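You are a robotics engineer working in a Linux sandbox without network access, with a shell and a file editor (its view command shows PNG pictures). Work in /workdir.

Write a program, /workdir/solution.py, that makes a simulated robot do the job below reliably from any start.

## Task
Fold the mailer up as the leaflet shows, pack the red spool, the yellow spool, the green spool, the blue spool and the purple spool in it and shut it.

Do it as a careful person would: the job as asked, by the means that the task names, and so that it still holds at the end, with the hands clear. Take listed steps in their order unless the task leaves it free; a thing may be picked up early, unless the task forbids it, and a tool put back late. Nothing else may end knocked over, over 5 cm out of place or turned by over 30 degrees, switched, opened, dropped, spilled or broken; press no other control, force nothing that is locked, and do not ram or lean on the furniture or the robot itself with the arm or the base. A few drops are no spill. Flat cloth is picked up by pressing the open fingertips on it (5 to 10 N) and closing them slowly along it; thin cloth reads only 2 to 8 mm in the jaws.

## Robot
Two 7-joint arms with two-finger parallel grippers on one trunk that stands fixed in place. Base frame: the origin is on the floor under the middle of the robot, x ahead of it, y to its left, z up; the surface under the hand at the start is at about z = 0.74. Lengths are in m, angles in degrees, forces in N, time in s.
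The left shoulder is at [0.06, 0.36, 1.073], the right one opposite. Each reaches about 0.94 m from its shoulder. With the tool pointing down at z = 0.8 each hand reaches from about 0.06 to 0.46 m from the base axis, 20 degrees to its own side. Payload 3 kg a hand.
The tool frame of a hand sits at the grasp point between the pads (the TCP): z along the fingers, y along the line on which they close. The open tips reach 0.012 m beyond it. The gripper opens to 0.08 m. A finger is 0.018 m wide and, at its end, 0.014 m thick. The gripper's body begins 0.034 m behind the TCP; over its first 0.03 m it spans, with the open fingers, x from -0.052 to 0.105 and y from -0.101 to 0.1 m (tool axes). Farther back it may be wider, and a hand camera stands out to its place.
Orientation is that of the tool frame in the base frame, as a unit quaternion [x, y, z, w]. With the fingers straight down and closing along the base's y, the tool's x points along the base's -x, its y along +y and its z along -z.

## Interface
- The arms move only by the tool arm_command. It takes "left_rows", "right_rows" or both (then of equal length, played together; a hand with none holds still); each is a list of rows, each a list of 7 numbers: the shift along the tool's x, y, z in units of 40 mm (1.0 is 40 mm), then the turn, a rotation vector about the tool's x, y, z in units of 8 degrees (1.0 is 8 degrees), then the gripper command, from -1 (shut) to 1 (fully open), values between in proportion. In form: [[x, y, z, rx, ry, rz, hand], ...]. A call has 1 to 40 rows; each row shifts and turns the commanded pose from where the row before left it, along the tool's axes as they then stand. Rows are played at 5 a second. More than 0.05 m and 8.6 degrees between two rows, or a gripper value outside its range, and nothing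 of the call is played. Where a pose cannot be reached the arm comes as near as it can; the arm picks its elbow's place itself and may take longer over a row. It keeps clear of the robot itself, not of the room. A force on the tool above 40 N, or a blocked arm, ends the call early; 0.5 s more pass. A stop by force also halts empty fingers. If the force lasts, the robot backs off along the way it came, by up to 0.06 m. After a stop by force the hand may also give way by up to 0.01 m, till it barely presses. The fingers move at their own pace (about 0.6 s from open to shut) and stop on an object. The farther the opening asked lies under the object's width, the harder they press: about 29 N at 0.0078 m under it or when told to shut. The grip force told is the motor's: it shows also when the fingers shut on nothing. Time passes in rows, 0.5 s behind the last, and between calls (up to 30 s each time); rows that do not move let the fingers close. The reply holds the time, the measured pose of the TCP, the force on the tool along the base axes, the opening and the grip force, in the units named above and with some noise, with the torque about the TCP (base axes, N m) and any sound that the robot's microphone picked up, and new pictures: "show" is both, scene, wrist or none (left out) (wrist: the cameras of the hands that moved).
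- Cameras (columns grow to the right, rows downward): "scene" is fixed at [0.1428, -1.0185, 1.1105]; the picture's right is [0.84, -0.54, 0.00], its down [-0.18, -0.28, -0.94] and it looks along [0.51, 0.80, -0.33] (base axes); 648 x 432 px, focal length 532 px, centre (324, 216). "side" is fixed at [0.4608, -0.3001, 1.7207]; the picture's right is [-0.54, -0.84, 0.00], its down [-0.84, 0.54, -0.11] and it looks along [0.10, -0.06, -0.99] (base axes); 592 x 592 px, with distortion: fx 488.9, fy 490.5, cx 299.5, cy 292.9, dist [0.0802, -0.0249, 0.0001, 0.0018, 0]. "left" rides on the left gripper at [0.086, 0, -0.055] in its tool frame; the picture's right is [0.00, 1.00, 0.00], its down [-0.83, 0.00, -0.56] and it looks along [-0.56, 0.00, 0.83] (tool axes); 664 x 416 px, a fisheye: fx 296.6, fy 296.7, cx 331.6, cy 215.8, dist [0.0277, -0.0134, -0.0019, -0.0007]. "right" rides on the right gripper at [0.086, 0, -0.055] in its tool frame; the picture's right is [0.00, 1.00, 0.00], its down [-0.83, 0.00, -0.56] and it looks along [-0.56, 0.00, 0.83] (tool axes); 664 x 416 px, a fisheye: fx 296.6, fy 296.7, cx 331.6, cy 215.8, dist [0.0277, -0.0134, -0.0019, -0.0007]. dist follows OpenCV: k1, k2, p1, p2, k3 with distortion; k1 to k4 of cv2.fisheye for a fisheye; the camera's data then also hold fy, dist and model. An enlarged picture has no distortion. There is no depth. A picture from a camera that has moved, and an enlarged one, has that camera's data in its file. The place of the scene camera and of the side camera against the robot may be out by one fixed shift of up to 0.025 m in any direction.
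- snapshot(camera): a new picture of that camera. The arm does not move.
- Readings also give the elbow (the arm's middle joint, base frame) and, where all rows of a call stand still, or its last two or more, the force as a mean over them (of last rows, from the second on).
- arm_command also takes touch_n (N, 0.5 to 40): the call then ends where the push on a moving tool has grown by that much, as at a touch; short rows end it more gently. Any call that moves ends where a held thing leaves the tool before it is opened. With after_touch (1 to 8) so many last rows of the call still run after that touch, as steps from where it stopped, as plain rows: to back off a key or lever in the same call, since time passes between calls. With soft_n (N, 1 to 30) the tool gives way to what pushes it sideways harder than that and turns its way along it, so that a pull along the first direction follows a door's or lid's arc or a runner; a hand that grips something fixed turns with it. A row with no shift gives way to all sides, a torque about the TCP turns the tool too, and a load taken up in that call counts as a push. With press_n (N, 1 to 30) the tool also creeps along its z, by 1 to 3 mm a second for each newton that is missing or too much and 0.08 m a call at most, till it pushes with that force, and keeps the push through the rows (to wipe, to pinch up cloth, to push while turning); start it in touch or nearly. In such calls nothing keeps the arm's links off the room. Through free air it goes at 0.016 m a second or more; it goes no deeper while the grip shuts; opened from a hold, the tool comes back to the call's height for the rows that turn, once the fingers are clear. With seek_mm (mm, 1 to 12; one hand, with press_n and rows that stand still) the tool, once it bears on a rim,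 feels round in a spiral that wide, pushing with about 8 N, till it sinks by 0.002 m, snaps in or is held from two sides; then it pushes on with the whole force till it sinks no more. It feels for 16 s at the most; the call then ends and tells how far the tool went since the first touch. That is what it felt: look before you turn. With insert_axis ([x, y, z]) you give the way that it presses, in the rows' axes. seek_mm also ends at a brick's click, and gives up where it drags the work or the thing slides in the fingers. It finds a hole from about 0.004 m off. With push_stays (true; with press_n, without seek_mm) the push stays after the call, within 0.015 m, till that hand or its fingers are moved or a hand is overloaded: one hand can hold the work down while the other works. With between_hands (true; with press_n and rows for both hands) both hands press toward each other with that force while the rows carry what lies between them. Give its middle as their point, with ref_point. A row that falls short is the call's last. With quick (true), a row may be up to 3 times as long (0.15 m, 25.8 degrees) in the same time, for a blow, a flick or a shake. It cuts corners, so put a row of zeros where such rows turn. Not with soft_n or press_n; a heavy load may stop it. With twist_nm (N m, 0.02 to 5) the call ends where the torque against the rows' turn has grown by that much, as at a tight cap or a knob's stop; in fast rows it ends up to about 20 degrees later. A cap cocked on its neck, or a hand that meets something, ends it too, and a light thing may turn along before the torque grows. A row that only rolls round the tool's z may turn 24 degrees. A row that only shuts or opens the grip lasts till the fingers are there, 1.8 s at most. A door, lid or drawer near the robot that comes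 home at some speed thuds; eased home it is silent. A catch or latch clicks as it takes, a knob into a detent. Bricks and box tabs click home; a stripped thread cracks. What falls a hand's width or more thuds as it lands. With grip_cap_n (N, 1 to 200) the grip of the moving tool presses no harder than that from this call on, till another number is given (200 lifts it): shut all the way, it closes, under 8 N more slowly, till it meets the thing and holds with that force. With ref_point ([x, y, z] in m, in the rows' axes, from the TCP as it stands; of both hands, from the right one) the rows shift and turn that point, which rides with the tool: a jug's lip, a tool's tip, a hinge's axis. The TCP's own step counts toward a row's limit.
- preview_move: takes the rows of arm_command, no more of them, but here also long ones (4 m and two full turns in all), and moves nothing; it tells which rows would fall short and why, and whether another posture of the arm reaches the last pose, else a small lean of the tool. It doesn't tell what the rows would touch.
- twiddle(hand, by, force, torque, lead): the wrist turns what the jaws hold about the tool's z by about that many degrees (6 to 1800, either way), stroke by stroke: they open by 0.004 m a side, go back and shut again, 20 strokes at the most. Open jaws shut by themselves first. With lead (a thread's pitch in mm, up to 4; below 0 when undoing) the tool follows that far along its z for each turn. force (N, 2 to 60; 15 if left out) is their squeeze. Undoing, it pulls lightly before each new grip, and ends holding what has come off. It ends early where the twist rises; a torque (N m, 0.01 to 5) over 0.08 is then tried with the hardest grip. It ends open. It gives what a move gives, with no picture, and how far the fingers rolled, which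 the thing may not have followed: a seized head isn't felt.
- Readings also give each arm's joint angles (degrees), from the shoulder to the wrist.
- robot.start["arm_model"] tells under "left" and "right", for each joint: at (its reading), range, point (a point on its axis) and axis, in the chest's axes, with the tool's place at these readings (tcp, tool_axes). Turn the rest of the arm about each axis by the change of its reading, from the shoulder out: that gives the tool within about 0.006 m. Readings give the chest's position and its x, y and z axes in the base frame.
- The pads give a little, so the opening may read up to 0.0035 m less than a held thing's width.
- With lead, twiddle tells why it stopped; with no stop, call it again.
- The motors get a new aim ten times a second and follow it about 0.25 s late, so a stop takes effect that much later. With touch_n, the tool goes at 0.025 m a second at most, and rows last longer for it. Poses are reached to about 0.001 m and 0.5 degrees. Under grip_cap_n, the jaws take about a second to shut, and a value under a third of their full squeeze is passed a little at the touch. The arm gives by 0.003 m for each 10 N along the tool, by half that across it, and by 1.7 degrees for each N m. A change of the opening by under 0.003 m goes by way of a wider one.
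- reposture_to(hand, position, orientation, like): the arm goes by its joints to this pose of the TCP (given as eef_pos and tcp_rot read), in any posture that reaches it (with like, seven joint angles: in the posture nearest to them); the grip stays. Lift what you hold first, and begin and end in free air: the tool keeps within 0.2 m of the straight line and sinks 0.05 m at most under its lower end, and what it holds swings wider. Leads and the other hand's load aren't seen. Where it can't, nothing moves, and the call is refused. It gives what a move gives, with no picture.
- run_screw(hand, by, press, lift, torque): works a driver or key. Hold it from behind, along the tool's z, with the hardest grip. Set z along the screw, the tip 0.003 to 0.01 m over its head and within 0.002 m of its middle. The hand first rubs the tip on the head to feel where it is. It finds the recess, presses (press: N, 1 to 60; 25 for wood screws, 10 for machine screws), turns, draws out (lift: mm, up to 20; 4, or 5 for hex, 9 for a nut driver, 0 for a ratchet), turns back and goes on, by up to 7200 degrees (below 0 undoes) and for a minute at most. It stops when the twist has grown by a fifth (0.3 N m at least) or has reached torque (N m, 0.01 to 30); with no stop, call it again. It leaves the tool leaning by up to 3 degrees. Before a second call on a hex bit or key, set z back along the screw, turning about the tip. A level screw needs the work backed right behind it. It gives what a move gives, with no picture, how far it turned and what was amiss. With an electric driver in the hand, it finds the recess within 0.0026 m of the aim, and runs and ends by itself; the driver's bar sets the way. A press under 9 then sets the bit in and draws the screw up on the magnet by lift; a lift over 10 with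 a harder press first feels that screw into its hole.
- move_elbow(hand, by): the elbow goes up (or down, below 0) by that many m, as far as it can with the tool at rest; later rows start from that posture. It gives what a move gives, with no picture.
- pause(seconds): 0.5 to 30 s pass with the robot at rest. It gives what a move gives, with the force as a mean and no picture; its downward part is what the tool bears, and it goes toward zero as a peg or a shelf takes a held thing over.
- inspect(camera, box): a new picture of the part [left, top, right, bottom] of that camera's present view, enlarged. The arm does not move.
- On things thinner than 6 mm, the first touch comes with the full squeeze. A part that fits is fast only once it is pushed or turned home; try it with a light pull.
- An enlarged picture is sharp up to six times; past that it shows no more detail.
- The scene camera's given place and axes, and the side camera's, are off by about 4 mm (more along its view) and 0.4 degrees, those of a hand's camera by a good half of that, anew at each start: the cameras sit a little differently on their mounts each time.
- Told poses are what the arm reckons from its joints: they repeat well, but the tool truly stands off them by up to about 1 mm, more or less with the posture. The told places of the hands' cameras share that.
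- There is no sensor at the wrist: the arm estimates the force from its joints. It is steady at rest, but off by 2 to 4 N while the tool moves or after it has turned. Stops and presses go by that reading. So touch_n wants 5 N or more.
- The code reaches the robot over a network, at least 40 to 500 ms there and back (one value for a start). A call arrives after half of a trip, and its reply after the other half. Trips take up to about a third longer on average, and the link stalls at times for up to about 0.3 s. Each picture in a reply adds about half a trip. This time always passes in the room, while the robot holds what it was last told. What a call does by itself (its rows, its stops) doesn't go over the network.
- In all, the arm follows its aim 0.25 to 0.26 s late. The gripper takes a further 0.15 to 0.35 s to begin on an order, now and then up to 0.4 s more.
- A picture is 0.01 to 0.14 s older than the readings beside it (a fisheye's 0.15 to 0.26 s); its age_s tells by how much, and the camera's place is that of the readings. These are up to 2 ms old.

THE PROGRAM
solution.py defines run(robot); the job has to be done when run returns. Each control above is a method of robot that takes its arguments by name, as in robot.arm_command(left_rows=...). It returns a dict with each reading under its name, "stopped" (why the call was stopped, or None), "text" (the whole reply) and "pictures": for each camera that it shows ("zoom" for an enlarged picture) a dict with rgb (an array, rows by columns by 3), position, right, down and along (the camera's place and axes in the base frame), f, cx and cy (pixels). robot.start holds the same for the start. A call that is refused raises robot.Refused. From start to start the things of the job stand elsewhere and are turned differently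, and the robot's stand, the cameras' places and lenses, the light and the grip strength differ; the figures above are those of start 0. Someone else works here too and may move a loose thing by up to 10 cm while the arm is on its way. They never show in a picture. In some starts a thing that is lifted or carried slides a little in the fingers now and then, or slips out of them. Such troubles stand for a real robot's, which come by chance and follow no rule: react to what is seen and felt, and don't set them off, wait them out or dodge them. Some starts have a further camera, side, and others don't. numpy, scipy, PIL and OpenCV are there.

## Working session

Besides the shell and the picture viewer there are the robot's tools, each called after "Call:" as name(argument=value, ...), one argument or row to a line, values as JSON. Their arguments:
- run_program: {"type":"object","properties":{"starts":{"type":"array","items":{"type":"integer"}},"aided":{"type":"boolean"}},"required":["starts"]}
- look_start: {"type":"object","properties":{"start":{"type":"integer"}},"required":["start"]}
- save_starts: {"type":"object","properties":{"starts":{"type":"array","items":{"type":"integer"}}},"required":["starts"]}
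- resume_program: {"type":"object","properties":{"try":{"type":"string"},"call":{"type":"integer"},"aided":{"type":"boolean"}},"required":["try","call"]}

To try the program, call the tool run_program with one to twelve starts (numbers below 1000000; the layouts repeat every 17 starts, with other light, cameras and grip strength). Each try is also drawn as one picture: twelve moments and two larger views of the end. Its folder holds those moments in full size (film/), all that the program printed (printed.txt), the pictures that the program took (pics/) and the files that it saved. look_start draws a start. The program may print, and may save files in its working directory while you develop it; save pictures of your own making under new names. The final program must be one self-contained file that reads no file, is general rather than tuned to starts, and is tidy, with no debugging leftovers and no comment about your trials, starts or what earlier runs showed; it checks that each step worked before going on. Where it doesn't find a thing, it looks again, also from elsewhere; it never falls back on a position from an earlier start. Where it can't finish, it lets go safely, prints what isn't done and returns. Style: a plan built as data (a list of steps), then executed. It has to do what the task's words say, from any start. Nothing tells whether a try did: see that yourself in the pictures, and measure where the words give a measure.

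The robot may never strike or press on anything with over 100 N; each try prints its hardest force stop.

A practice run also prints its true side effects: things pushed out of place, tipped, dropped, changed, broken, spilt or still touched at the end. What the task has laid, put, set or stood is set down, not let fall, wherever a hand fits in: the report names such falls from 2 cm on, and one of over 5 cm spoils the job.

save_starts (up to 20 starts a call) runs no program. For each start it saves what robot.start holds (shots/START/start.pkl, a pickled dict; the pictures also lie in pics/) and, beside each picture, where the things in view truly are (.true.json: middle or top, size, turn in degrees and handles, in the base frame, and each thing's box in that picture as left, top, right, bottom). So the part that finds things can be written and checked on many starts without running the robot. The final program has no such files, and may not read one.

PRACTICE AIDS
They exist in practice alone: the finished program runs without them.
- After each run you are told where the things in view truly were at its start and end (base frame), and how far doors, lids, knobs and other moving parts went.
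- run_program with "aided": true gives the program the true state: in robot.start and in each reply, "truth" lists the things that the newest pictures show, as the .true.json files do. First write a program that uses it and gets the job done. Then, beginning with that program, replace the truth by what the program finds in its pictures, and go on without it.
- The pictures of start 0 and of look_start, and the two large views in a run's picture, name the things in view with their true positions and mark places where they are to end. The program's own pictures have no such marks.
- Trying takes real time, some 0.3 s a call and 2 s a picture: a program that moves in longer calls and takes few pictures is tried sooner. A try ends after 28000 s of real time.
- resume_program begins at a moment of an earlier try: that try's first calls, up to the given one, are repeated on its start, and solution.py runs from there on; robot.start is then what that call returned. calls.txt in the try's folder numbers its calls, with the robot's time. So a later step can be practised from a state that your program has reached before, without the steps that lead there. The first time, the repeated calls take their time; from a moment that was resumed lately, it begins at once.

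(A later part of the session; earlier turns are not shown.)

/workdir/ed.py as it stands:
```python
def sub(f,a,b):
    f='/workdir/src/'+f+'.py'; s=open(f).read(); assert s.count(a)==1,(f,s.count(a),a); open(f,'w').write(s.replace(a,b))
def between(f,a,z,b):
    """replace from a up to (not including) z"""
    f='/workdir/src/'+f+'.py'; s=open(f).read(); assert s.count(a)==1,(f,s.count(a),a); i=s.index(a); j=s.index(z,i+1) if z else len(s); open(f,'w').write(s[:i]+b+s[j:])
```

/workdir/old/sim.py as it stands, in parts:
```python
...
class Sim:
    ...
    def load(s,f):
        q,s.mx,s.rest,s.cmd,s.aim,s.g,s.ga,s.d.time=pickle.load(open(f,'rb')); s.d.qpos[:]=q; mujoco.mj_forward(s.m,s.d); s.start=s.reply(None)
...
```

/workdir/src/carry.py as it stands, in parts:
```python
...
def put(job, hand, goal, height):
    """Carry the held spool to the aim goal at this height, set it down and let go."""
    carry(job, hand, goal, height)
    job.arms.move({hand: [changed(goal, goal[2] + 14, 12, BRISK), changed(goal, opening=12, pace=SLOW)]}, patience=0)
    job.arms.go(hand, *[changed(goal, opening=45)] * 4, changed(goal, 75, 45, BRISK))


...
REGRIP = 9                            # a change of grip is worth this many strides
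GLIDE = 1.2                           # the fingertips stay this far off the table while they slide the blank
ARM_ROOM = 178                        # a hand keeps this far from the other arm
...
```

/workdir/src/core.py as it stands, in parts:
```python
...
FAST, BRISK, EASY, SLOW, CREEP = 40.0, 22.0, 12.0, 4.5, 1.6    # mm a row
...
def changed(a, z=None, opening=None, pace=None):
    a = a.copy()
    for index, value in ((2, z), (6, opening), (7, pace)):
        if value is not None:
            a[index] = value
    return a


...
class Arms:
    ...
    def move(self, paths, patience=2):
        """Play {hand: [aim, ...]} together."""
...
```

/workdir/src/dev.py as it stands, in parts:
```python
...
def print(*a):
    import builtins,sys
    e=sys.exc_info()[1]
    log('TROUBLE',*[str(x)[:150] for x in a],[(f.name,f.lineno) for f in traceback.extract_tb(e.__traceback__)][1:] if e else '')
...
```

Call:
run_program(
  starts=[306,356,357,373],
  aided=true,
)

```text
start 306: the program ran to its end; ended at 121 s after 55 calls; force stops 0; side effects: none; picture: runs/081_start306/film.png
truly, at the start (base frame, m): mailer middle [0.587, -0.308, 0.742], turned 90.0 degrees; red spool middle [0.438, -0.545, 0.751], turned -1.0 degrees; mailer inside top [0.585, -0.308, 0.743], turned 90.0 degrees; yellow spool middle [0.402, -0.618, 0.751], turned 131.0 degrees; green spool middle [0.74, -0.508, 0.751], turned 144.0 degrees; blue spool middle [0.769, -0.17, 0.751], turned -123.0 degrees; purple spool middle [0.532, -0.1, 0.751], turned 152.0 degrees; mailer left lid wing middle [0.411, -0.413, 0.741], turned to 0.0 degrees (shut 90.0, open 0.0); mailer lid flap middle [0.334, -0.31, 0.741], turned to -0.0 degrees (shut 90.0, open 0.0); mailer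 lid middle [0.414, -0.309, 0.741], turned to 0.0 degrees (shut 90.0, open 0.0); mailer right side middle [0.586, -0.194, 0.742], turned to -0.0 degrees (shut 90.0, open 0.0); mailer right back ear middle [0.498, -0.195, 0.742], turned to 0.0 degrees (shut 90.0, open 0.0); mailer left back ear middle [0.499, -0.423, 0.742], turned to 0.0 degrees (shut 90.0, open 0.0); mailer back wall middle [0.498, -0.309, 0.742], turned to -0.0 degrees (shut 90.0, open 0.0); mailer right front ear middle [0.678, -0.194, 0.742], turned to -0.0 degrees (shut 90.0, open 0.0); folded blue t-shirt middle [0.786, 0.066, 0.77], turned -89.0 degrees
truly, at the end (base frame, m): mailer middle [0.475, -0.18, 0.742], turned -90.0 degrees; red spool middle [0.438, -0.545, 0.751], turned -1.0 degrees; mailer inside top [0.477, -0.18, 0.743], turned -90.0 degrees; yellow spool middle [0.402, -0.618, 0.751], turned 131.0 degrees; green spool middle [0.74, -0.508, 0.751], turned 144.0 degrees; blue spool middle [0.668, -0.49, 0.751], turned -123.0 degrees; purple spool middle [0.628, 0.081, 0.751], turned 152.0 degrees; mailer left side middle [0.475, -0.066, 0.742], turned to -0.1 degrees (shut 90.0, open 0.0); mailer right side middle [0.475, -0.294, 0.742], turned to -0.1 degrees (shut 90.0, open 0.0); mailer left back ear middle [0.564, -0.066, 0.742], turned to 0.3 degrees (shut 90.0, open 0.0); mailer right back ear middle [0.564, -0.294, 0.742], turned to 0.3 degrees (shut 90.0, open 0.0); mailer right front ear middle [0.384, -0.295, 0.742], turned to 0.1 degrees (shut 90.0, open 0.0); mailer left front ear middle [0.383, -0.067, 0.742], turned to 0.2 degrees (shut 90.0, open 0.0); mailer back wall middle [0.565, -0.18, 0.742], turned to -0.2 degrees (shut 90.0, open 0.0); mailer front wall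 middle [0.386, -0.181, 0.742], turned to 0.1 degrees (shut 90.0, open 0.0); mailer left lid wing middle [0.651, -0.076, 0.742], turned to 0.1 degrees (shut 90.0, open 0.0)
truly, parts that move: mailer left lid wing turns from 90 (shut) to 0 (open) degrees: 0 at the start, 0 to 0.1 on the way, 0.1 at the end; mailer lid flap turns from 90 (shut) to 0 (open) degrees: -0 at the start, -0.1 to -0 on the way, -0.1 at the end; mailer lid turns from 90 (shut) to 0 (open) degrees: 0 at the start, 0 to 0.8 on the way, 0.2 at the end; mailer right side turns from 90 (shut) to 0 (open) degrees: -0 at the start, -0.1 to 0.2 on the way, -0.1 at the end; mailer right back ear turns from 90 (shut) to 0 (open) degrees: 0 at the start, 0 to 0.3 on the way, 0.3 at the end; mailer left back ear turns from 90 (shut) to 0 (open) degrees: 0 at the start, 0 to 0.3 on the way, 0.3 at the end; mailer back wall turns from 90 (shut) to 0 (open) degrees: -0 at the start, -0.3 to -0 on the way, -0.2 at the end; mailer right front ear turns from 90 (shut) to 0 (open) degrees: -0 at the start, -0 to 0.1 on the way, 0.1 at the end

start 356: the program ran to its end; ended at 123 s after 54 calls; force stops 0; side effects: none; picture: runs/081_start356/film.png
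truly, at the start (base frame, m): mailer middle [0.546, -0.307, 0.742], turned 69.0 degrees; red spool middle [0.652, -0.541, 0.751], turned 47.0 degrees; mailer inside top [0.545, -0.306, 0.743], turned 69.0 degrees; yellow spool middle [0.749, -0.528, 0.751], turned 97.0 degrees; green spool middle [0.534, -0.51, 0.751], turned 39.0 degrees; blue spool middle [0.59, -0.087, 0.751], turned -104.0 degrees; purple spool middle [0.785, -0.151, 0.751], turned -111.0 degrees; mailer right back ear middle [0.504, -0.169, 0.742], turned to 0.0 degrees (shut 90.0, open 0.0); mailer left back ear middle [0.423, -0.382, 0.742], turned to 0.0 degrees (shut 90.0, open 0.0); mailer left side middle [0.505, -0.413, 0.742], turned to -0.0 degrees (shut 90.0, open 0.0); mailer right lid wing middle [0.419, -0.147, 0.741], turned to 0.0 degrees (shut 90.0, open 0.0); mailer right side middle [0.587, -0.2, 0.742], turned to -0.0 degrees (shut 90.0, open 0.0); mailer left lid wing middle [0.345, -0.341, 0.741], turned to 0.0 degrees (shut 90.0, open 0.0); mailer left front ear middle [0.591, -0.446, 0.742], turned to -0.0 degrees (shut 90.0, open 0.0); folded blue t-shirt middle [0.786, 0.066, 0.77], turned -89.0 degrees; dobby lag middle [0.285, -0.82, 0.747], turned -180.0 degrees
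truly, at the end (base frame, m): mailer middle [0.475, -0.18, 0.742], turned -90.0 degrees; red spool middle [0.652, -0.541, 0.751], turned 47.0 degrees; mailer inside top [0.477, -0.18, 0.743], turned -90.0 degrees; yellow spool middle [0.749, -0.528, 0.751], turned 97.0 degrees; green spool middle [0.534, -0.51, 0.751], turned 39.0 degrees; blue spool middle [0.627, 0.077, 0.751], turned -104.0 degrees; purple spool middle [0.553, 0.101, 0.751], turned -111.0 degrees; mailer right side middle [0.474, -0.294, 0.742], turned to -0.1 degrees (shut 90.0, open 0.0); mailer left side middle [0.476, -0.066, 0.742], turned to -0.1 degrees (shut 90.0, open 0.0); mailer right back ear middle [0.563, -0.294, 0.742], turned to 0.2 degrees (shut 90.0, open 0.0); mailer left back ear middle [0.564, -0.066, 0.742], turned to 0.2 degrees (shut 90.0, open 0.0); mailer right front ear middle [0.383, -0.293, 0.742], turned to 0.2 degrees (shut 90.0, open 0.0); mailer left front ear middle [0.384, -0.065, 0.742], turned to 0.1 degrees (shut 90.0, open 0.0); mailer front wall middle [0.386, -0.179, 0.742], turned to 0.2 degrees (shut 90.0, open 0.0); mailer back wall middle [0.564, -0.18, 0.742], turned to -0.1 degrees (shut 90.0, open 0.0); mailer right lid wing middle [0.65, -0.284, 0.742], turned to 0.1 degrees (shut 90.0, open 0.0)
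truly, parts that move: mailer right back ear turns from 90 (shut) to 0 (open) degrees: 0 at the start, 0 to 0.2 on the way, 0.2 at the end; mailer left back ear turns from 90 (shut) to 0 (open) degrees: 0 at the start, 0 to 0.2 on the way, 0.2 at the end; mailer left side turns from 90 (shut) to 0 (open) degrees: -0 at the start, -0.1 to 0.2 on the way, -0.1 at the end; mailer right lid wing turns from 90 (shut) to 0 (open) degrees: 0 at the start, 0 to 0.1 on the way, 0.1 at the end; mailer right side turns from 90 (shut) to 0 (open) degrees: -0 at the start, -0.1 to 0.2 on the way, -0.1 at the end; mailer left lid wing turns from 90 (shut) to 0 (open) degrees: 0 at the start, 0 to 0.2 on the way, 0.2 at the end; mailer left front ear turns from 90 (shut) to 0 (open) degrees: -0 at the start, -0 to 0.1 on the way, 0.1 at the end; mailer lid turns from 90 (shut) to 0 (open) degrees: 0 at the start, 0 to 0.4 on the way, 0.1 at the end

start 357: the program ran to its end; ended at 129 s after 54 calls; force stops 0; side effects: none; picture: runs/081_start357/film.png
truly, at the start (base frame, m): mailer middle [0.587, -0.308, 0.742], turned 90.0 degrees; red spool middle [0.438, -0.545, 0.751], turned -1.0 degrees; mailer inside top [0.585, -0.308, 0.743], turned 90.0 degrees; yellow spool middle [0.402, -0.618, 0.751], turned 131.0 degrees; green spool middle [0.74, -0.508, 0.751], turned 144.0 degrees; blue spool middle [0.769, -0.17, 0.751], turned -123.0 degrees; purple spool middle [0.532, -0.1, 0.751], turned 152.0 degrees; mailer left lid wing middle [0.411, -0.413, 0.741], turned to 0.0 degrees (shut 90.0, open 0.0); mailer left back ear middle [0.499, -0.423, 0.742], turned to 0.0 degrees (shut 90.0, open 0.0); mailer right back ear middle [0.498,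 -0.195, 0.742], turned to 0.0 degrees (shut 90.0, open 0.0); mailer right lid wing middle [0.41, -0.205, 0.741], turned to 0.0 degrees (shut 90.0, open 0.0); mailer right side middle [0.586, -0.194, 0.742], turned to -0.0 degrees (shut 90.0, open 0.0); mailer left side middle [0.588, -0.422, 0.742], turned to -0.0 degrees (shut 90.0, open 0.0); mailer lid middle [0.414, -0.309, 0.741], turned to 0.0 degrees (shut 90.0, open 0.0); mailer lid flap middle [0.334, -0.31, 0.741], turned to -0.0 degrees (shut 90.0, open 0.0); mailer back wall middle [0.498, -0.309, 0.742], turned to -0.0 degrees (shut 90.0, open 0.0)
truly, at the end (base frame, m): mailer middle [0.474, -0.18, 0.742], turned -90.0 degrees; red spool middle [0.438, -0.545, 0.751], turned -1.0 degrees; mailer inside top [0.476, -0.18, 0.743], turned -90.0 degrees; yellow spool middle [0.402, -0.618, 0.751], turned 131.0 degrees; green spool middle [0.74, -0.508, 0.751], turned 144.0 degrees; blue spool middle [0.666, -0.493, 0.751], turned -123.0 degrees; purple spool middle [0.623, 0.082, 0.751], turned 151.0 degrees; mailer left side middle [0.475, -0.066, 0.742], turned to -0.1 degrees (shut 90.0, open 0.0); mailer right side middle [0.474, -0.294, 0.742], turned to -0.1 degrees (shut 90.0, open 0.0); mailer left back ear middle [0.564, -0.067, 0.742], turned to 0.3 degrees (shut 90.0, open 0.0); mailer right back ear middle [0.562, -0.294, 0.742], turned to 0.3 degrees (shut 90.0, open 0.0); mailer left front ear middle [0.383, -0.065, 0.742], turned to 0.1 degrees (shut 90.0, open 0.0); mailer right front ear middle [0.382, -0.293, 0.742], turned to 0.1 degrees (shut 90.0, open 0.0); mailer back wall middle [0.564, -0.181, 0.742], turned to -0.2 degrees (shut 90.0, open 0.0); mailer front wall middle [0.385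, -0.179, 0.742], turned to 0.1 degrees (shut 90.0, open 0.0); mailer left lid wing middle [0.651, -0.077, 0.742], turned to 0.1 degrees (shut 90.0, open 0.0)
truly, parts that move: mailer left lid wing turns from 90 (shut) to 0 (open) degrees: 0 at the start, 0 to 0.1 on the way, 0.1 at the end; mailer left back ear turns from 90 (shut) to 0 (open) degrees: 0 at the start, 0 to 0.3 on the way, 0.3 at the end; mailer right back ear turns from 90 (shut) to 0 (open) degrees: 0 at the start, 0 to 0.3 on the way, 0.3 at the end; mailer right lid wing turns from 90 (shut) to 0 (open) degrees: 0 at the start, 0 to 0.2 on the way, 0.2 at the end; mailer right side turns from 90 (shut) to 0 (open) degrees: -0 at the start, -0.1 to 0.2 on the way, -0.1 at the end; mailer left side turns from 90 (shut) to 0 (open) degrees: -0 at the start, -0.1 to 0.2 on the way, -0.1 at the end; mailer lid turns from 90 (shut) to 0 (open) degrees: 0 at the start, 0 to 0.7 on the way, 0.2 at the end; mailer lid flap turns from 90 (shut) to 0 (open) degrees: -0 at the start, -0.1 to -0 on the way, -0.1 at the end

start 373: the program ran to its end; ended at 183 s after 90 calls; force stops 0; side effects: none; picture: runs/081_start373/film.png
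truly, at the start (base frame, m): mailer middle [0.546, -0.307, 0.742], turned 69.0 degrees; red spool middle [0.652, -0.541, 0.751], turned 47.0 degrees; mailer inside top [0.545, -0.306, 0.743], turned 69.0 degrees; yellow spool middle [0.749, -0.528, 0.751], turned 97.0 degrees; green spool middle [0.534, -0.51, 0.751], turned 39.0 degrees; blue spool middle [0.59, -0.087, 0.751], turned -104.0 degrees; purple spool middle [0.785, -0.151, 0.751], turned -111.0 degrees; mailer left back ear middle [0.423, -0.382, 0.742], turned to 0.0 degrees (shut 90.0, open 0.0); mailer left lid wing middle [0.345, -0.341, 0.741], turned to 0.0 degrees (shut 90.0, open 0.0); folded blue t-shirt middle [0.786, 0.066, 0.77], turned -89.0 degrees; mailer left side middle [0.505, -0.413, 0.742], turned to -0.0 degrees (shut 90.0, open 0.0); mailer right back ear middle [0.504, -0.169, 0.742], turned to 0.0 degrees (shut 90.0, open 0.0); mailer right side middle [0.587, -0.2, 0.742], turned to -0.0 degrees (shut 90.0, open 0.0); folded yellow t-shirt middle [0.791, 0.072, 0.75], turned -91.0 degrees; mailer right lid wing middle [0.419, -0.147, 0.741], turned to 0.0 degrees (shut 90.0, open 0.0); mailer right front ear middle [0.672, -0.233, 0.742], turned to -0.0 degrees (shut 90.0, open 0.0)
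truly, at the end (base frame, m): mailer middle [0.474, -0.18, 0.742], turned -90.0 degrees; red spool middle [0.652, -0.541, 0.751], turned 47.0 degrees; mailer inside top [0.476, -0.18, 0.743], turned -90.0 degrees; yellow spool middle [0.749, -0.528, 0.751], turned 97.0 degrees; green spool middle [0.533, -0.534, 0.751], turned 38.0 degrees; blue spool middle [0.622, 0.082, 0.751], turned -104.0 degrees; purple spool middle [0.538, 0.103, 0.751], turned -111.0 degrees; mailer right side middle [0.475, -0.294, 0.742], turned to -0.1 degrees (shut 90.0, open 0.0); mailer left side middle [0.473, -0.066, 0.742], turned to -0.1 degrees (shut 90.0, open 0.0); mailer right back ear middle [0.563, -0.294, 0.742], turned to 0.2 degrees (shut 90.0, open 0.0); mailer left back ear middle [0.562, -0.066, 0.742], turned to 0.2 degrees (shut 90.0, open 0.0); mailer right front ear middle [0.383, -0.295, 0.742], turned to 0.1 degrees (shut 90.0, open 0.0); mailer left front ear middle [0.382, -0.067, 0.742], turned to 0.1 degrees (shut 90.0, open 0.0); mailer front wall middle [0.385, -0.181, 0.742], turned to 0.1 degrees (shut 90.0, open 0.0); mailer back wall middle [0.563, -0.18, 0.742], turned to -0.2 degrees (shut 90.0, open 0.0); mailer left lid wing middle [0.65, -0.075, 0.742], turned to 0.1 degrees (shut 90.0, open 0.0)
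truly, parts that move: mailer left back ear turns from 90 (shut) to 0 (open) degrees: 0 at the start, 0 to 0.2 on the way, 0.2 at the end; mailer left lid wing turns from 90 (shut) to 0 (open) degrees: 0 at the start, 0 to 0.1 on the way, 0.1 at the end; mailer left side turns from 90 (shut) to 0 (open) degrees: -0 at the start, -0.1 to 0.2 on the way, -0.1 at the end; mailer right back ear turns from 90 (shut) to 0 (open) degrees: 0 at the start, 0 to 0.3 on the way, 0.2 at the end; mailer right side turns from 90 (shut) to 0 (open) degrees: -0 at the start, -0.1 to 0.2 on the way, -0.1 at the end; mailer right lid wing turns from 90 (shut) to 0 (open) degrees: 0 at the start, 0 to 0.1 on the way, 0.1 at the end; mailer right front ear turns from 90 (shut) to 0 (open) degrees: -0 at the start, -0 to 0.1 on the way, 0.1 at the end; mailer lid turns from 90 (shut) to 0 (open) degrees: 0 at the start, 0 to 0.4 on the way, 0.3 at the end
```

```bash
cd /workdir; ./lg 081_start373 | sed -n '/## bring/,/## take/p' | grep -vE 'o3[0-9]\.[0-9] g|o4[45]|spools' | cut -c1-130;  cat > tmp/e.py <<'EOF'
from ed import *
sub('carry','''    job.arms.move({hand: [changed(goal, goal[2] + 14, 12, BRISK), changed(goal, opening=12, pace=SLOW)]}, patience=0)
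''','''    down = [changed(goal, goal[2] + above, 12, pace) for above, pace in ((14, BRISK), (5, SLOW), (0, CREEP))]
    job.arms.move({hand: down}, patience=0)
''')
EOF
PYTHONPATH=. python3 tmp/e.py
```

```text
## bring the blank between the hands 6 6
 .7 16s 546,-307,159 t0 | [231 30 290] F[-1 -3 -3] o80.0 g0 j-8 | [-277 -153 215] F[-1 -0 0] o69.9 g0 j2
 .8 18s 546,-307,159 t0 | [222 41 74] F[-2 -2 -4] o64.0 g0 j-9 | [-276 -153 215] F[-1 -1 1] o69.9 g0 j2
 .14 29s 546,-307,159 t0 | [377 74 90] F[-0 -3 -4] o69.7 g0 j-8 | [-276 -153 215] F[-1 0 0] o69.9 g0 j2
 .16 33s 546,-307,159 t0 | [532 253 216] F[-1 -2 -3] o69.7 g0 j2 | [-276 -153 216] F[-1 -0 0] o69.9 g0 j2
 .17 37s 546,-307,159 t0 | [531 253 216] F[0 -4 -4] o69.7 g0 j2 | [234 -167 74] F[-0 -1 -0] o63.4 g0 j-4
 .23 49s 546,-307,159 t0 | [531 253 216] F[-0 -2 -3] o69.7 g0 j2 | [358 147 91] F[1 -0 1] o69.9 g0 j-6
 .25 52s 546,-307,159 t0 | [531 253 216] F[1 -2 -3] o69.7 g0 j1 | [358 147 91] F[0 -0 1] o69.9 g0 j-6
 .26 56s 546,-307,159 t0 | [531 253 216] F[-0 -2 -4] o69.7 g0 j1 | [-194 -62 74] F[-1 -0 -0] o64.0 g0 j2
 .32 67s 546,-307,159 t0 | [531 253 215] F[-0 -2 -4] o69.7 g0 j1 | [-218 -69 90] F[-1 -0 0] o69.7 g0 j3
 .34 72s 546,-307,159 t0 | [154 2 91] F[-2 -2 -4] o69.7 g0 j-17 | [-153 -2 90] F[-0 -2 -0] o69.7 g0 j-1
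 look36 lr 0.83 err [0.1 -0.3 0.1] 546,-307,159 
 .37 74s 546,-307,159 t0 | [151 -0 4] F[-1 -2 -4] o69.7 g0 j-18 | [-152 0 4] F[-0 1 0] o69.7 g0 j-1
 .38 75s 546,-307,159 t0 | [153 -0 0] F[1 -2 -1] o69.7 g0 j-18 | [-152 -2 0] F[2 1 7] o69.7 g0 j-2
 .39 79s 546,-281,147 t0 | [146 1 2] F[4 -4 -6] o69.7 g0 j-20 | [-145 -2 2] F[-6 -1 -0] o69.7 g0 j2
 .40 81s 546,-281,148 t0 | [153 -2 89] F[-0 -4 -6] o69.7 g0 j-19 | [-153 0 90] F[0 -1 0] o69.7 g0 j-0
 look42 lr 0.83 err [-0.2 1.9 0.1] 546,-279,148 
 .43 85s 546,-281,148 t0 | [153 -2 90] F[-1 -4 -5] o69.7 g0 j-19 | [-264 -218 216] F[-0 -0 1] o69.7 g0 j4
 .44 88s 546,-281,148 t0 | [302 197 74] F[-1 -3 -3] o63.6 g0 j-5 | [-263 -218 216] F[-2 -1 1] o69.7 g0 j4
 .50 99s 546,-281,148 t0 | [321 213 90] F[-1 -1 -3] o69.9 g0 j-5 | [-264 -218 216] F[-0 -0 1] o69.7 g0 j4
 .52 102s 546,-281,148 t0 | [321 213 89] F[-1 -1 -3] o69.9 g0 j-5 | [-264 -217 215] F[-0 -1 0] o69.7 g0 j3
 .53 104s 546,-281,148 t0 | [334 130 75] F[-1 -3 -3] o64.0 g0 j-6 | [-264 -217 215] F[-1 -1 0] o69.7 g0 j3
 .59 115s 546,-281,148 t0 | [348 130 90] F[1 -2 -2] o69.7 g0 j-5 | [-264 -217 215] F[-1 -0 0] o69.7 g0 j3
 .61 120s 546,-281,148 t0 | [-0 288 89] F[-1 -1 -4] o75.6 g0 j-8 | [3 -180 90] F[-0 -1 0] o75.8 g0 j-7
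 look63 lr 0.99 err [-1.6 1.2 -0.3] 544,-280,148 
 .64 122s 546,-281,148 t0 | [2 289 4] F[-2 -2 -1] o75.6 g0 j-12 | [-1 -179 4] F[-1 -2 0] o75.8 g0 j-9
 .65 123s 546,-281,148 t0 | [2 289 -3] F[-0 -2 -2] o75.6 g0 j-12 | [-0 -179 1] F[2 -0 5] o75.6 g0 j-8
 .66 132s 523,-264,125 t0 | [71 278 2] F[-1 -3 -3] o75.6 g0 j-23 | [-40 -156 3] F[0 -2 4] o75.8 g0 j0
 .67 140s 506,-263,91 t0 | [93 266 2] F[2 -2 -4] o75.6 g0 j-28 | [-76 -150 3] F[1 -0 3] o75.8 g0 j18
 .68 144s 509,-268,74 t0 | [86 266 1] F[3 -2 -5] o75.6 g0 j-30 | [-83 -149 3] F[2 -0 4] o76.0 g0 j28
 .69 146s 509,-269,74 t0 | [91 277 89] F[4 0 -6] o75.6 g0 j-27 | [-87 -157 91] F[1 -1 0] o75.8 g0 j-13
 look71 lr 0.98 err [0.8 1.3 0.3] 510,-268,74 
 .72 149s 509,-269,74 t0 | [-2 289 90] F[3 -0 -5] o75.6 g0 j-23 | [-1 -179 91] F[1 0 0] o75.8 g0 j8
 look74 lr 0.98 err [-0.2 1.1 0.3] 509,-268,74 
 .75 151s 509,-269,74 t0 | [-1 288 4] F[3 -1 -4] o75.6 g0 j-28 | [1 -181 4] F[0 0 0] o75.8 g0 j34
 .76 152s 509,-269,74 t0 | [-2 288 1] F[1 -2 -0] o75.6 g0 j-28 | [1 -180 0] F[2 0 8] o75.6 g0 j35
 .77 158s 510,-268,50 t0 | [-3 280 3] F[3 7 -5] o75.8 g0 j-29 | [1 -174 1] F[-1 -6 0] o75.8 g0 j51
 .78 160s 510,-269,50 t0 | [-3 288 90] F[4 2 -4] o75.6 g0 j-26 | [1 -181 90] F[0 0 -0] o75.8 g0 j-13
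 look80 lr 0.99 err [0.5 1.2 0.3] 511,-268,50 
 .81 165s 510,-269,50 t0 | [-155 -0 91] F[3 0 -2] o69.7 g0 j-14 | [155 1 91] F[1 -0 0] o69.7 g0 j20
 look83 lr 0.92 err [-0.4 1.7 0.5] 510,-267,51 
 .84 167s 510,-269,50 t0 | [-154 0 4] F[2 -1 -3] o69.7 g0 j-17 | [151 4 4] F[1 0 -0] o69.7 g0 j27
 .85 169s 510,-269,50 t0 | [-154 -1 0] F[1 -0 0] o69.5 g0 j-17 | [151 3 0] F[2 -1 4] o69.7 g0 j27
 .86 177s 485,-193,13 t0 | [-145 -1 2] F[-3 1 -5] o69.7 g0 j-27 | [145 1 2] F[6 1 0] o69.9 g1 j39
 .87 181s 474,-180,0 t0 | [-146 1 2] F[-2 2 -4] o69.7 g0 j-30 | [145 1 1] F[6 1 1] o69.7 g0 j47
 .88 182s 474,-180,0 t0 | [-153 0 91] F[3 2 -4] o69.7 g0 j-22 | [154 0 90] F[2 1 0] o69.7 g0 j17
 look90 lr 0.77 err [0.8 -0.7 0.4] 475,-181,0 
 spot [475 -180 0]
## take the hands away 90 182
```

```bash
cd /workdir && cat src/eyes.py
```

```text
# ---------------------------------------------------------------- seeing

# Tints, as (log red/green, log green/blue) against that of the table's wood.
TINTS = {"wood": (0, 0), "grey": (-0.17, -0.27), "red": (0.38, -0.25), "yellow": (-0.03, 0.19),
         "green": (-0.33, -0.18), "blue": (-0.25, -0.51), "purple": (-0.01, -0.5)}
KINDS = list(TINTS)
SPOOL_TOP = 23
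# The gripper's parts besides its fingers, as boxes in its tool axes: body, plug, camera, wrist.
HAND_BOXES = [((-30, -104, -100), (30, 104, -30)), ((-56, -36, -85), (-28, 36, -42)),
              ((40, -24, -95), (110, 24, -38)), ((-65, -65, -330), (65, 65, -100))]


class View:
    """A hand camera's picture, with the places of that camera and of the two hands."""

    def __init__(self, hand, picture, hands, wood=None):
        self.hand, self.picture, self.hands = hand, picture, hands
        rgb = np.float32(picture["rgb"])
        self.light = cv2.GaussianBlur(rgb.min(2), (0, 0), 0.7)
        linear = cv2.GaussianBlur(rgb, (0, 0), 1.3) ** 2
        flare = 0.6 * np.percentile(linear[:, 100:560].min(2), 0.1)
        tint = -np.diff(np.log(np.maximum(linear - flare, 0) + 100), axis=2) / 2
        middle = tint[20:280:3, 120:540:3].reshape(-1, 2)
        warm = middle.sum(1) > np.percentile(middle.sum(1), 85) - 0.2
        self.wood = np.median(middle[warm], 0) if wood is None else wood
        self.kind = np.int8(np.argmin([np.sum((tint - np.float32(self.wood + t)) ** 2, 2) for t in TINTS.values()], 0))
        self.kind[self.light > 165] = KINDS.index("grey")    # glare has no tint
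        self.mount(np.zeros(6))

    def mount(self, error):
        """Set the camera's place, given its shift and turn on its mount."""
        told = np.c_[self.picture["right"], self.picture["down"], self.picture["along"]]
        self.eye = 1000 * np.array(self.picture["position"]) - TABLE_Z * UP + told @ error[:3]
        self.axes = told @ turn(error[3:])

    def project(self, points):
        lens, seen = self.picture, (points - self.eye) @ self.axes
        off = np.hypot(seen[..., 0], seen[..., 1]) + 1e-9
        angle = np.minimum(np.arctan2(off, seen[..., 2]), 1.5)
        bent = angle * np.polyval([*lens["dist"][::-1], 1], angle ** 2)
        return seen[..., :2] * (bent / off)[..., None] * (lens["f"], lens["fy"]) + (lens["cx"], lens["cy"])

    def frames(self, pixels, margin=6):
        """Whether these pixels lie in the picture and in the fisheye's circle."""
        lens, height = self.picture, len(self.light)
        inside = np.hypot(pixels[..., 0] - lens["cx"], pixels[..., 1] - lens["cy"]) < lens["cx"] - 8 - margin
        return inside & (pixels[..., 1] > margin) & (pixels[..., 1] < height - margin)

    def light_at(self, pixels):
        return cv2.remap(self.light, np.float32(pixels), None, cv2.INTER_LINEAR, borderMode=cv2.BORDER_REPLICATE)

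    def kinds_at(self, points):
        """The number of the tint that the picture has at each of the points; -1 outside it."""
        pixels = self.project(points)
        framed = self.frames(pixels, 2)
        column, row = np.moveaxis((pixels * framed[..., None] + 0.5).astype(int), -1, 0)
        return np.where(framed, self.kind[row, column], -1)

    def shows(self, points, *kinds):
        return np.isin(self.kinds_at(points), [KINDS.index(kind) for kind in kinds])

    def hidden(self, points):
        """Whether a hand stands between the camera and each of the points."""
        hidden = np.zeros(len(points), bool)
        for hand, pose in self.hands.items():
            (tcp, axes), gap = tcp_of(pose), pose[6] / 2
            boxes = [((-11, s * (gap - 2), back), (11, s * (gap + thick), front))
                     for s in (-1, 1) for thick, back, front in ((17, -8, 14), (27, -36, -8))]
            start, ways = (self.eye - tcp) @ axes, (points - self.eye) @ axes + 1e-9
            for box in boxes + HAND_BOXES[:1 if hand == self.hand else None]:
                crossings = (np.array(box)[:, None] - start) / ways
                hidden |= np.maximum(crossings.min(0).max(1), 0) < np.minimum(crossings.max(0).min(1), 1)
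        return hidden


Edges = namedtuple("Edges", "marks across pixels offsets noise")


def find_edges(view, shape, reach):
    """Seek the card's outline within reach mm of where the shape has it.

    Gives the marks on that outline, and for each the way across it in the picture, where it was found,
    how many pixels off that is (infinite for none), and how many pixels off it may well be.
    """
    marks = np.flatnonzero(view.frames(view.project(shape.marks)))
    points = shape.marks[marks]
    far = np.linalg.norm(points - view.eye, axis=1)
    pixel = far / view.picture["f"]
    out = unit(np.cross(points - view.eye, shape.directions()[marks]))
    depths = np.array([shape.depth(view.eye, points + s * 0.4 * out) for s in (-1, 1)])
    out[depths[0] > depths[1]] *= -1
    keep = np.flatnonzero((abs(depths.min(0) - far) < 8) & np.isinf(depths.max(0)))
    keep = keep[np.isinf(shape.depth(view.eye, (points + 3.5 * pixel[:, None] * out)[keep])) & ~view.hidden(points[keep])]
    marks, points, out, pixel = marks[keep], points[keep], out[keep], pixel[keep]
    pixels = view.project(points)
    across = unit(view.project(points + out) - pixels)
    if not len(marks):
        return Edges(marks, across, pixels, pixel, pixel)

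    limit = np.clip(reach / pixel, 2.5, 24)[:, None]
    steps = np.arange(-27, 27.1, 0.5)
    light = view.light_at(pixels[:, None] + steps[:, None] * across[:, None])
    drop = np.roll(light, 2, 1) - np.roll(light, -2, 1)
    contrast = np.log((np.roll(light, 5, 1) + 8) / (np.roll(light, -5, 1) + 8))
    before, after = np.roll(drop, 1, 1), np.roll(drop, -1, 1)
    peaks = (drop >= before) & (drop > after) & (abs(steps) <= limit) & (contrast > 0.25)
    best = np.arange(len(marks)), np.argmax(peaks * drop / (1 + (steps / limit) ** 2), 1)
    offsets = steps[best[1]] + 0.25 * (after - before)[best] / np.maximum(2 * drop - before - after, 1e-6)[best]
    offsets = np.where(peaks[best], offsets, 0)
    return Edges(marks, across, pixels + offsets[:, None] * across, np.where(peaks[best], offsets, np.inf),
                 np.hypot(0.5, 0.4 / pixel))


Fit = namedtuple("Fit", "state mounts agreement")


def best_of(fits):
    return max(fits, key=lambda fitted: fitted.agreement)


def fit(views, state, mounts, doubt, mount_doubt=0.0):
    """Fit the mailer's state, and the cameras' mounts, to the outlines in these views.

    doubt tells how far off each number of the state may be. Also gives the share of the outline that was found.
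    """
    prior = np.r_[state, mounts["left"], mounts["right"]]
    doubt = np.r_[doubt, np.tile(np.multiply(mount_doubt, (2, 2, 3, 0.3, 0.3, 0.3)), 2)]
    guess, nudges = prior.copy(), np.diag(doubt)[doubt > 0]

    def unpack(numbers):
        errors = dict(zip(HANDS, numbers[-12:].reshape(2, 6)))
        for view in views:
            view.mount(errors[view.hand])
        return numbers[:-12], errors

    def misses(numbers):
        marks = Shape(unpack(numbers)[0]).marks
        return np.concatenate([np.sum((e.pixels - view.project(marks[e.marks])) * e.across, 1) / e.noise
                               for view, e in zip(views, edges)])

    for reach in (10, 7, 4, 2.5, 2):
        shape = Shape(unpack(guess)[0])
        edges = [find_edges(view, shape, reach) for view in views]
        found, miss = np.concatenate([np.isfinite(e.offsets) for e in edges]), misses(guess)
        slopes = np.array([(miss - misses(guess + 0.01 * nudge)) / 0.01 for nudge in nudges]).T
        gone, step = (guess - prior)[doubt > 0] / doubt[doubt > 0], np.zeros(len(nudges))
        for tolerance in (reach * 1.5, reach, reach / 2, reach / 2):
            weighted = slopes.T * found / (1 + ((miss - slopes @ step) / tolerance) ** 2) / 6
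            step = np.linalg.solve(weighted @ slopes + np.eye(len(step)), weighted @ miss - gone)
        guess += step @ nudges
    agreement = np.sum(found & (abs(misses(guess)) < 2.5)) / max(len(found), 30)
    return Fit(*unpack(guess), agreement)


def scan(views, state, crease, cluttered):
    """The state with this crease at the angle that best tells where card hides the bare table."""
    index = 3 + CREASES.index(crease)
    trials = np.tile(state, (14, 1))
    trials[1:, index] = range(0, 121, 10)
    shapes = [Shape(trial) for trial in trials]
    dots = np.array([shape.dots() for shape in shapes])
    swept = dots[:, np.ptp(dots, axis=0).max(1) > 10].reshape(-1, 3)
    wrong = np.zeros(len(trials))
    for view in views:
        behind = view.eye + (swept - view.eye) * view.eye[2] / np.maximum(view.eye[2] - swept[:, 2:], 1)
        cells = np.zeros_like(cluttered)
        cells[cell_of(behind)] = True
        table = GRID[cells & ~cluttered][::cells.sum() // 1500 + 1]
        table = table[view.frames(view.project(table)) & ~view.hidden(table)]
        card = view.shows(table, "grey", "blue")    # in the shade it looks blue
        wrong += [np.sum(np.isfinite(shape.depth(view.eye, table)) != card) for shape in shapes]
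        wrong[0] -= 0.04 * len(table)
    return trials[np.argmin(wrong)]


def trace_ear(view, state, ear):
    """An ear's angle, from its cut top edge, which shows as a dark line over the card."""
    edge = MARK_PLACE[(MARK_PANEL == list(PANELS).index(ear)) & (abs(MARK_PLACE[:, 0]) > 125) & (MARK_PLACE[:, 2] == 0)]
    comb = edge + np.arange(-6, 10)[:, None, None] * UP
    trial, angles, darkness = state.copy(), range(0, 131, 2), []
    for trial[3 + CREASES.index(ear)] in angles:
        light = view.light_at(view.project(Shape(trial).at(ear, comb)))
        darkness.append((np.minimum(light[:-8], light[8:]) - light[4:-4]).mean(1).max())
    return angles[np.argmax(darkness)] if max(darkness) > 15 else 0


def search(views, state, span):
    """The poses within span of the state's at which the mailer best covers card, with bare wood round it."""
    frame, shape = Frame(*state[:3]), Shape(state)
    inside = frame.from_base(shape.dots()[::13])
    cells = np.stack(np.mgrid[-200:200:12, -220:320:12, 0:1], -1).reshape(-1, 3)
    gap = np.linalg.norm(cells[:, None] - frame.from_base(shape.marks[::4]), axis=2).min(1)
    around = cells[(gap > 6) & (gap < 30)][::2]
    outside = [around[np.isinf(shape.depth(view.eye, frame.to_base(around)))] for view in views]

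    def merit(poses):
        return sum(view.shows(placed(poses, inside), "grey").sum(1) - view.shows(placed(poses, rim), "grey").sum(1)
                   for view, rim in zip(views, outside))

    coarse = np.array([30, 30, 15])
    poses = lattice(state[:3], span, coarse)
    merits, best = merit(poses).astype(float), []
    for _ in range(4):
        pose = poses[np.argmax(merits)]
        merits[(np.hypot(*(poses - pose)[:, :2].T) < 70) & (abs(wrap(poses[:, 2] - pose[2])) < 40)] = -np.inf
        for part in (2, 4, 8):
            near = lattice(pose, 2 * coarse / part, coarse / part)
            pose = near[np.argmax(merit(near))]
        best.append(pose)
    return best


def ring(inner, outer):
    """A filter that takes the mean between these radii."""
    radius = np.hypot(*np.mgrid[-36:37, -36:37])
    between = (inner <= radius) & (radius <= outer)
    return np.float32(between / between.sum())


def find_spools(views):
    """Where the spools stand, of those that are seen: each is a pale, hollow core in a disc of its colour."""
    sightings = []
    for view in views:
        reach = int(1.4 * view.eye[2])
        tops = np.stack(np.mgrid[-reach:reach, -reach:reach, 0:1], -1)[:, :, 0] + (*view.eye[:2], SPOOL_TOP)
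        light, kinds = np.log(view.light_at(view.project(tops)) + 8), view.kinds_at(tops)
        core = np.minimum(cv2.filter2D(light, -1, ring(3.5, 6) - ring(9, 15)),
                          cv2.filter2D(light, -1, ring(3.5, 6) - ring(0, 1.5)) + 0.12)
        for colour in PLACES:
            disc = cv2.filter2D(np.float32(kinds == KINDS.index(colour)), -1, ring(10, 16) - ring(30, 36) - ring(0, 4) / 2)
            likeness = (core + 0.1) * np.maximum(disc, 0)
            top = tops.reshape(-1, 3)[np.argmax(likeness)]
            if likeness.max() > 0.145:
                sightings.append((likeness.max() - apart(top, view.eye) / view.eye[2] / 5, colour, *top[:2]))
    return {colour: np.array(place) for _, colour, *place in sorted(sightings)}


def find_tipped(views, areas):
    """Where spools stand on their rims, each within its area of the table: such a one is just a patch of colour."""
    places = {}
    for colour, area in areas.items():
        masks = [np.float32(view.shows(GRID + 21 * UP, colour)) for view in views]
        patches = [cv2.GaussianBlur(mask, (0, 0), 3) - 1.5 * cv2.GaussianBlur(mask, (0, 0), 9) for mask in masks]
        likeness = np.linalg.norm(np.maximum(patches, 0), axis=0) * area
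        if likeness.max() > 0.25:
            places[colour] = GRID.reshape(-1, 3)[np.argmax(likeness), :2]
    return places


def find_clutter(views, known):
    """The table's cells that aren't seen to be bare, leaving out the known ones and small stains."""
    bare = known | np.all([np.any([view.shows(GRID + z * UP, "wood") for view in views], 0) for z in (0, 28)], 0)
    block = cv2.getStructuringElement(cv2.MORPH_ELLIPSE, (11, 11))
    return cv2.morphologyEx(cv2.medianBlur(np.uint8(~bare), 5), cv2.MORPH_OPEN, block) > 0
```

```bash
cd /workdir && sed -i 's/^GLIDE = 1.2 /GLIDE = 1.0 /' src/carry.py && cat > tmp/jump.py <<'EOF'
import pickle,glob,numpy as np
for d in sorted(glob.glob('runs/0[5-8]*')):
    try: f=open(d+'/looks.pkl','rb')
    except: continue
    prev=None; out=[]
    while True:
        try: r=pickle.load(f)
        except Exception: break
        if 'spools' not in r or not r['spools']: continue
        if prev:
            mv=[(c,np.linalg.norm(p[:2]-prev['spools'][c][:2])) for c,p in r['spools'].items() if c in prev['spools']]
            mv=[(c,round(x)) for c,x in mv if x>15]
            if mv and not (r['step'].startswith('pack the '+mv[0][0]) and len(mv)==1) and not (r['step'].startswith('bring') and len(mv)==1 and r['call']-prev['call']==6): out.append((r['step'][:14],r['call'],mv))
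            if r['truth'] is not None and prev['truth'] is not None and not r['step'].startswith('bring') and np.linalg.norm(r['truth'][:2]-prev['truth'][:2])>20: out.append((r['step'][:14],r['call'],'mailer',(r['truth'][:3]-prev['truth'][:3]).round()))
        prev=r
    if out: print(d,out)
EOF
python3 tmp/jump.py 2>&1 | cut -c1-260; df -h /workdir | tail -1
```

```text
runs/050_start20 [('bring the blan', 13, [('purple', 193)]), ('bring the blan', 20, [('blue', 274)]), ('bring the blan', 27, [('red', 20)]), ('bring the blan', 34, [('green', 15)])]
runs/050_start28 [('bring the blan', 13, [('purple', 143)]), ('bring the blan', 20, [('blue', 202)]), ('bring the blan', 27, [('yellow', 202)]), ('bring the blan', 34, [('green', 150)])]
runs/050_start29 [('bring the blan', 13, [('blue', 220)]), ('bring the blan', 20, [('purple', 290)])]
runs/050_start31 [('bring the blan', 13, [('purple', 152)]), ('bring the blan', 20, [('blue', 244)])]
runs/052_start28 [('roll the inner', 146, 'mailer', array([23., -6., -8.]))]
runs/055_start106 [('seat the tabs', 187, 'mailer', array([24., -5.,  0.]))]
runs/073_start207 [('raise the back', 154, 'mailer', array([-25.,  -2.,   0.]))]
runs/075_start140 [('fold the wings', 173, 'mailer', array([-12.,  29.,   3.])), ('fold the wings', 185, 'mailer', array([-10.,  23.,   4.]))]
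runs/076_start140 [('shut the lid', 226, 'mailer', array([-36.,   3.,  -7.]))]
runs/078_start306 [('fold the left ', 81, 'mailer', array([-40., -34.,   0.])), ('lift the front', 207, 'mailer', array([ -5., -26.,   1.]))]
/dev/vda        252G  6.4G   75G   8% /
```

```bash
cd /workdir && ./mk
```

```text
(no output)
```

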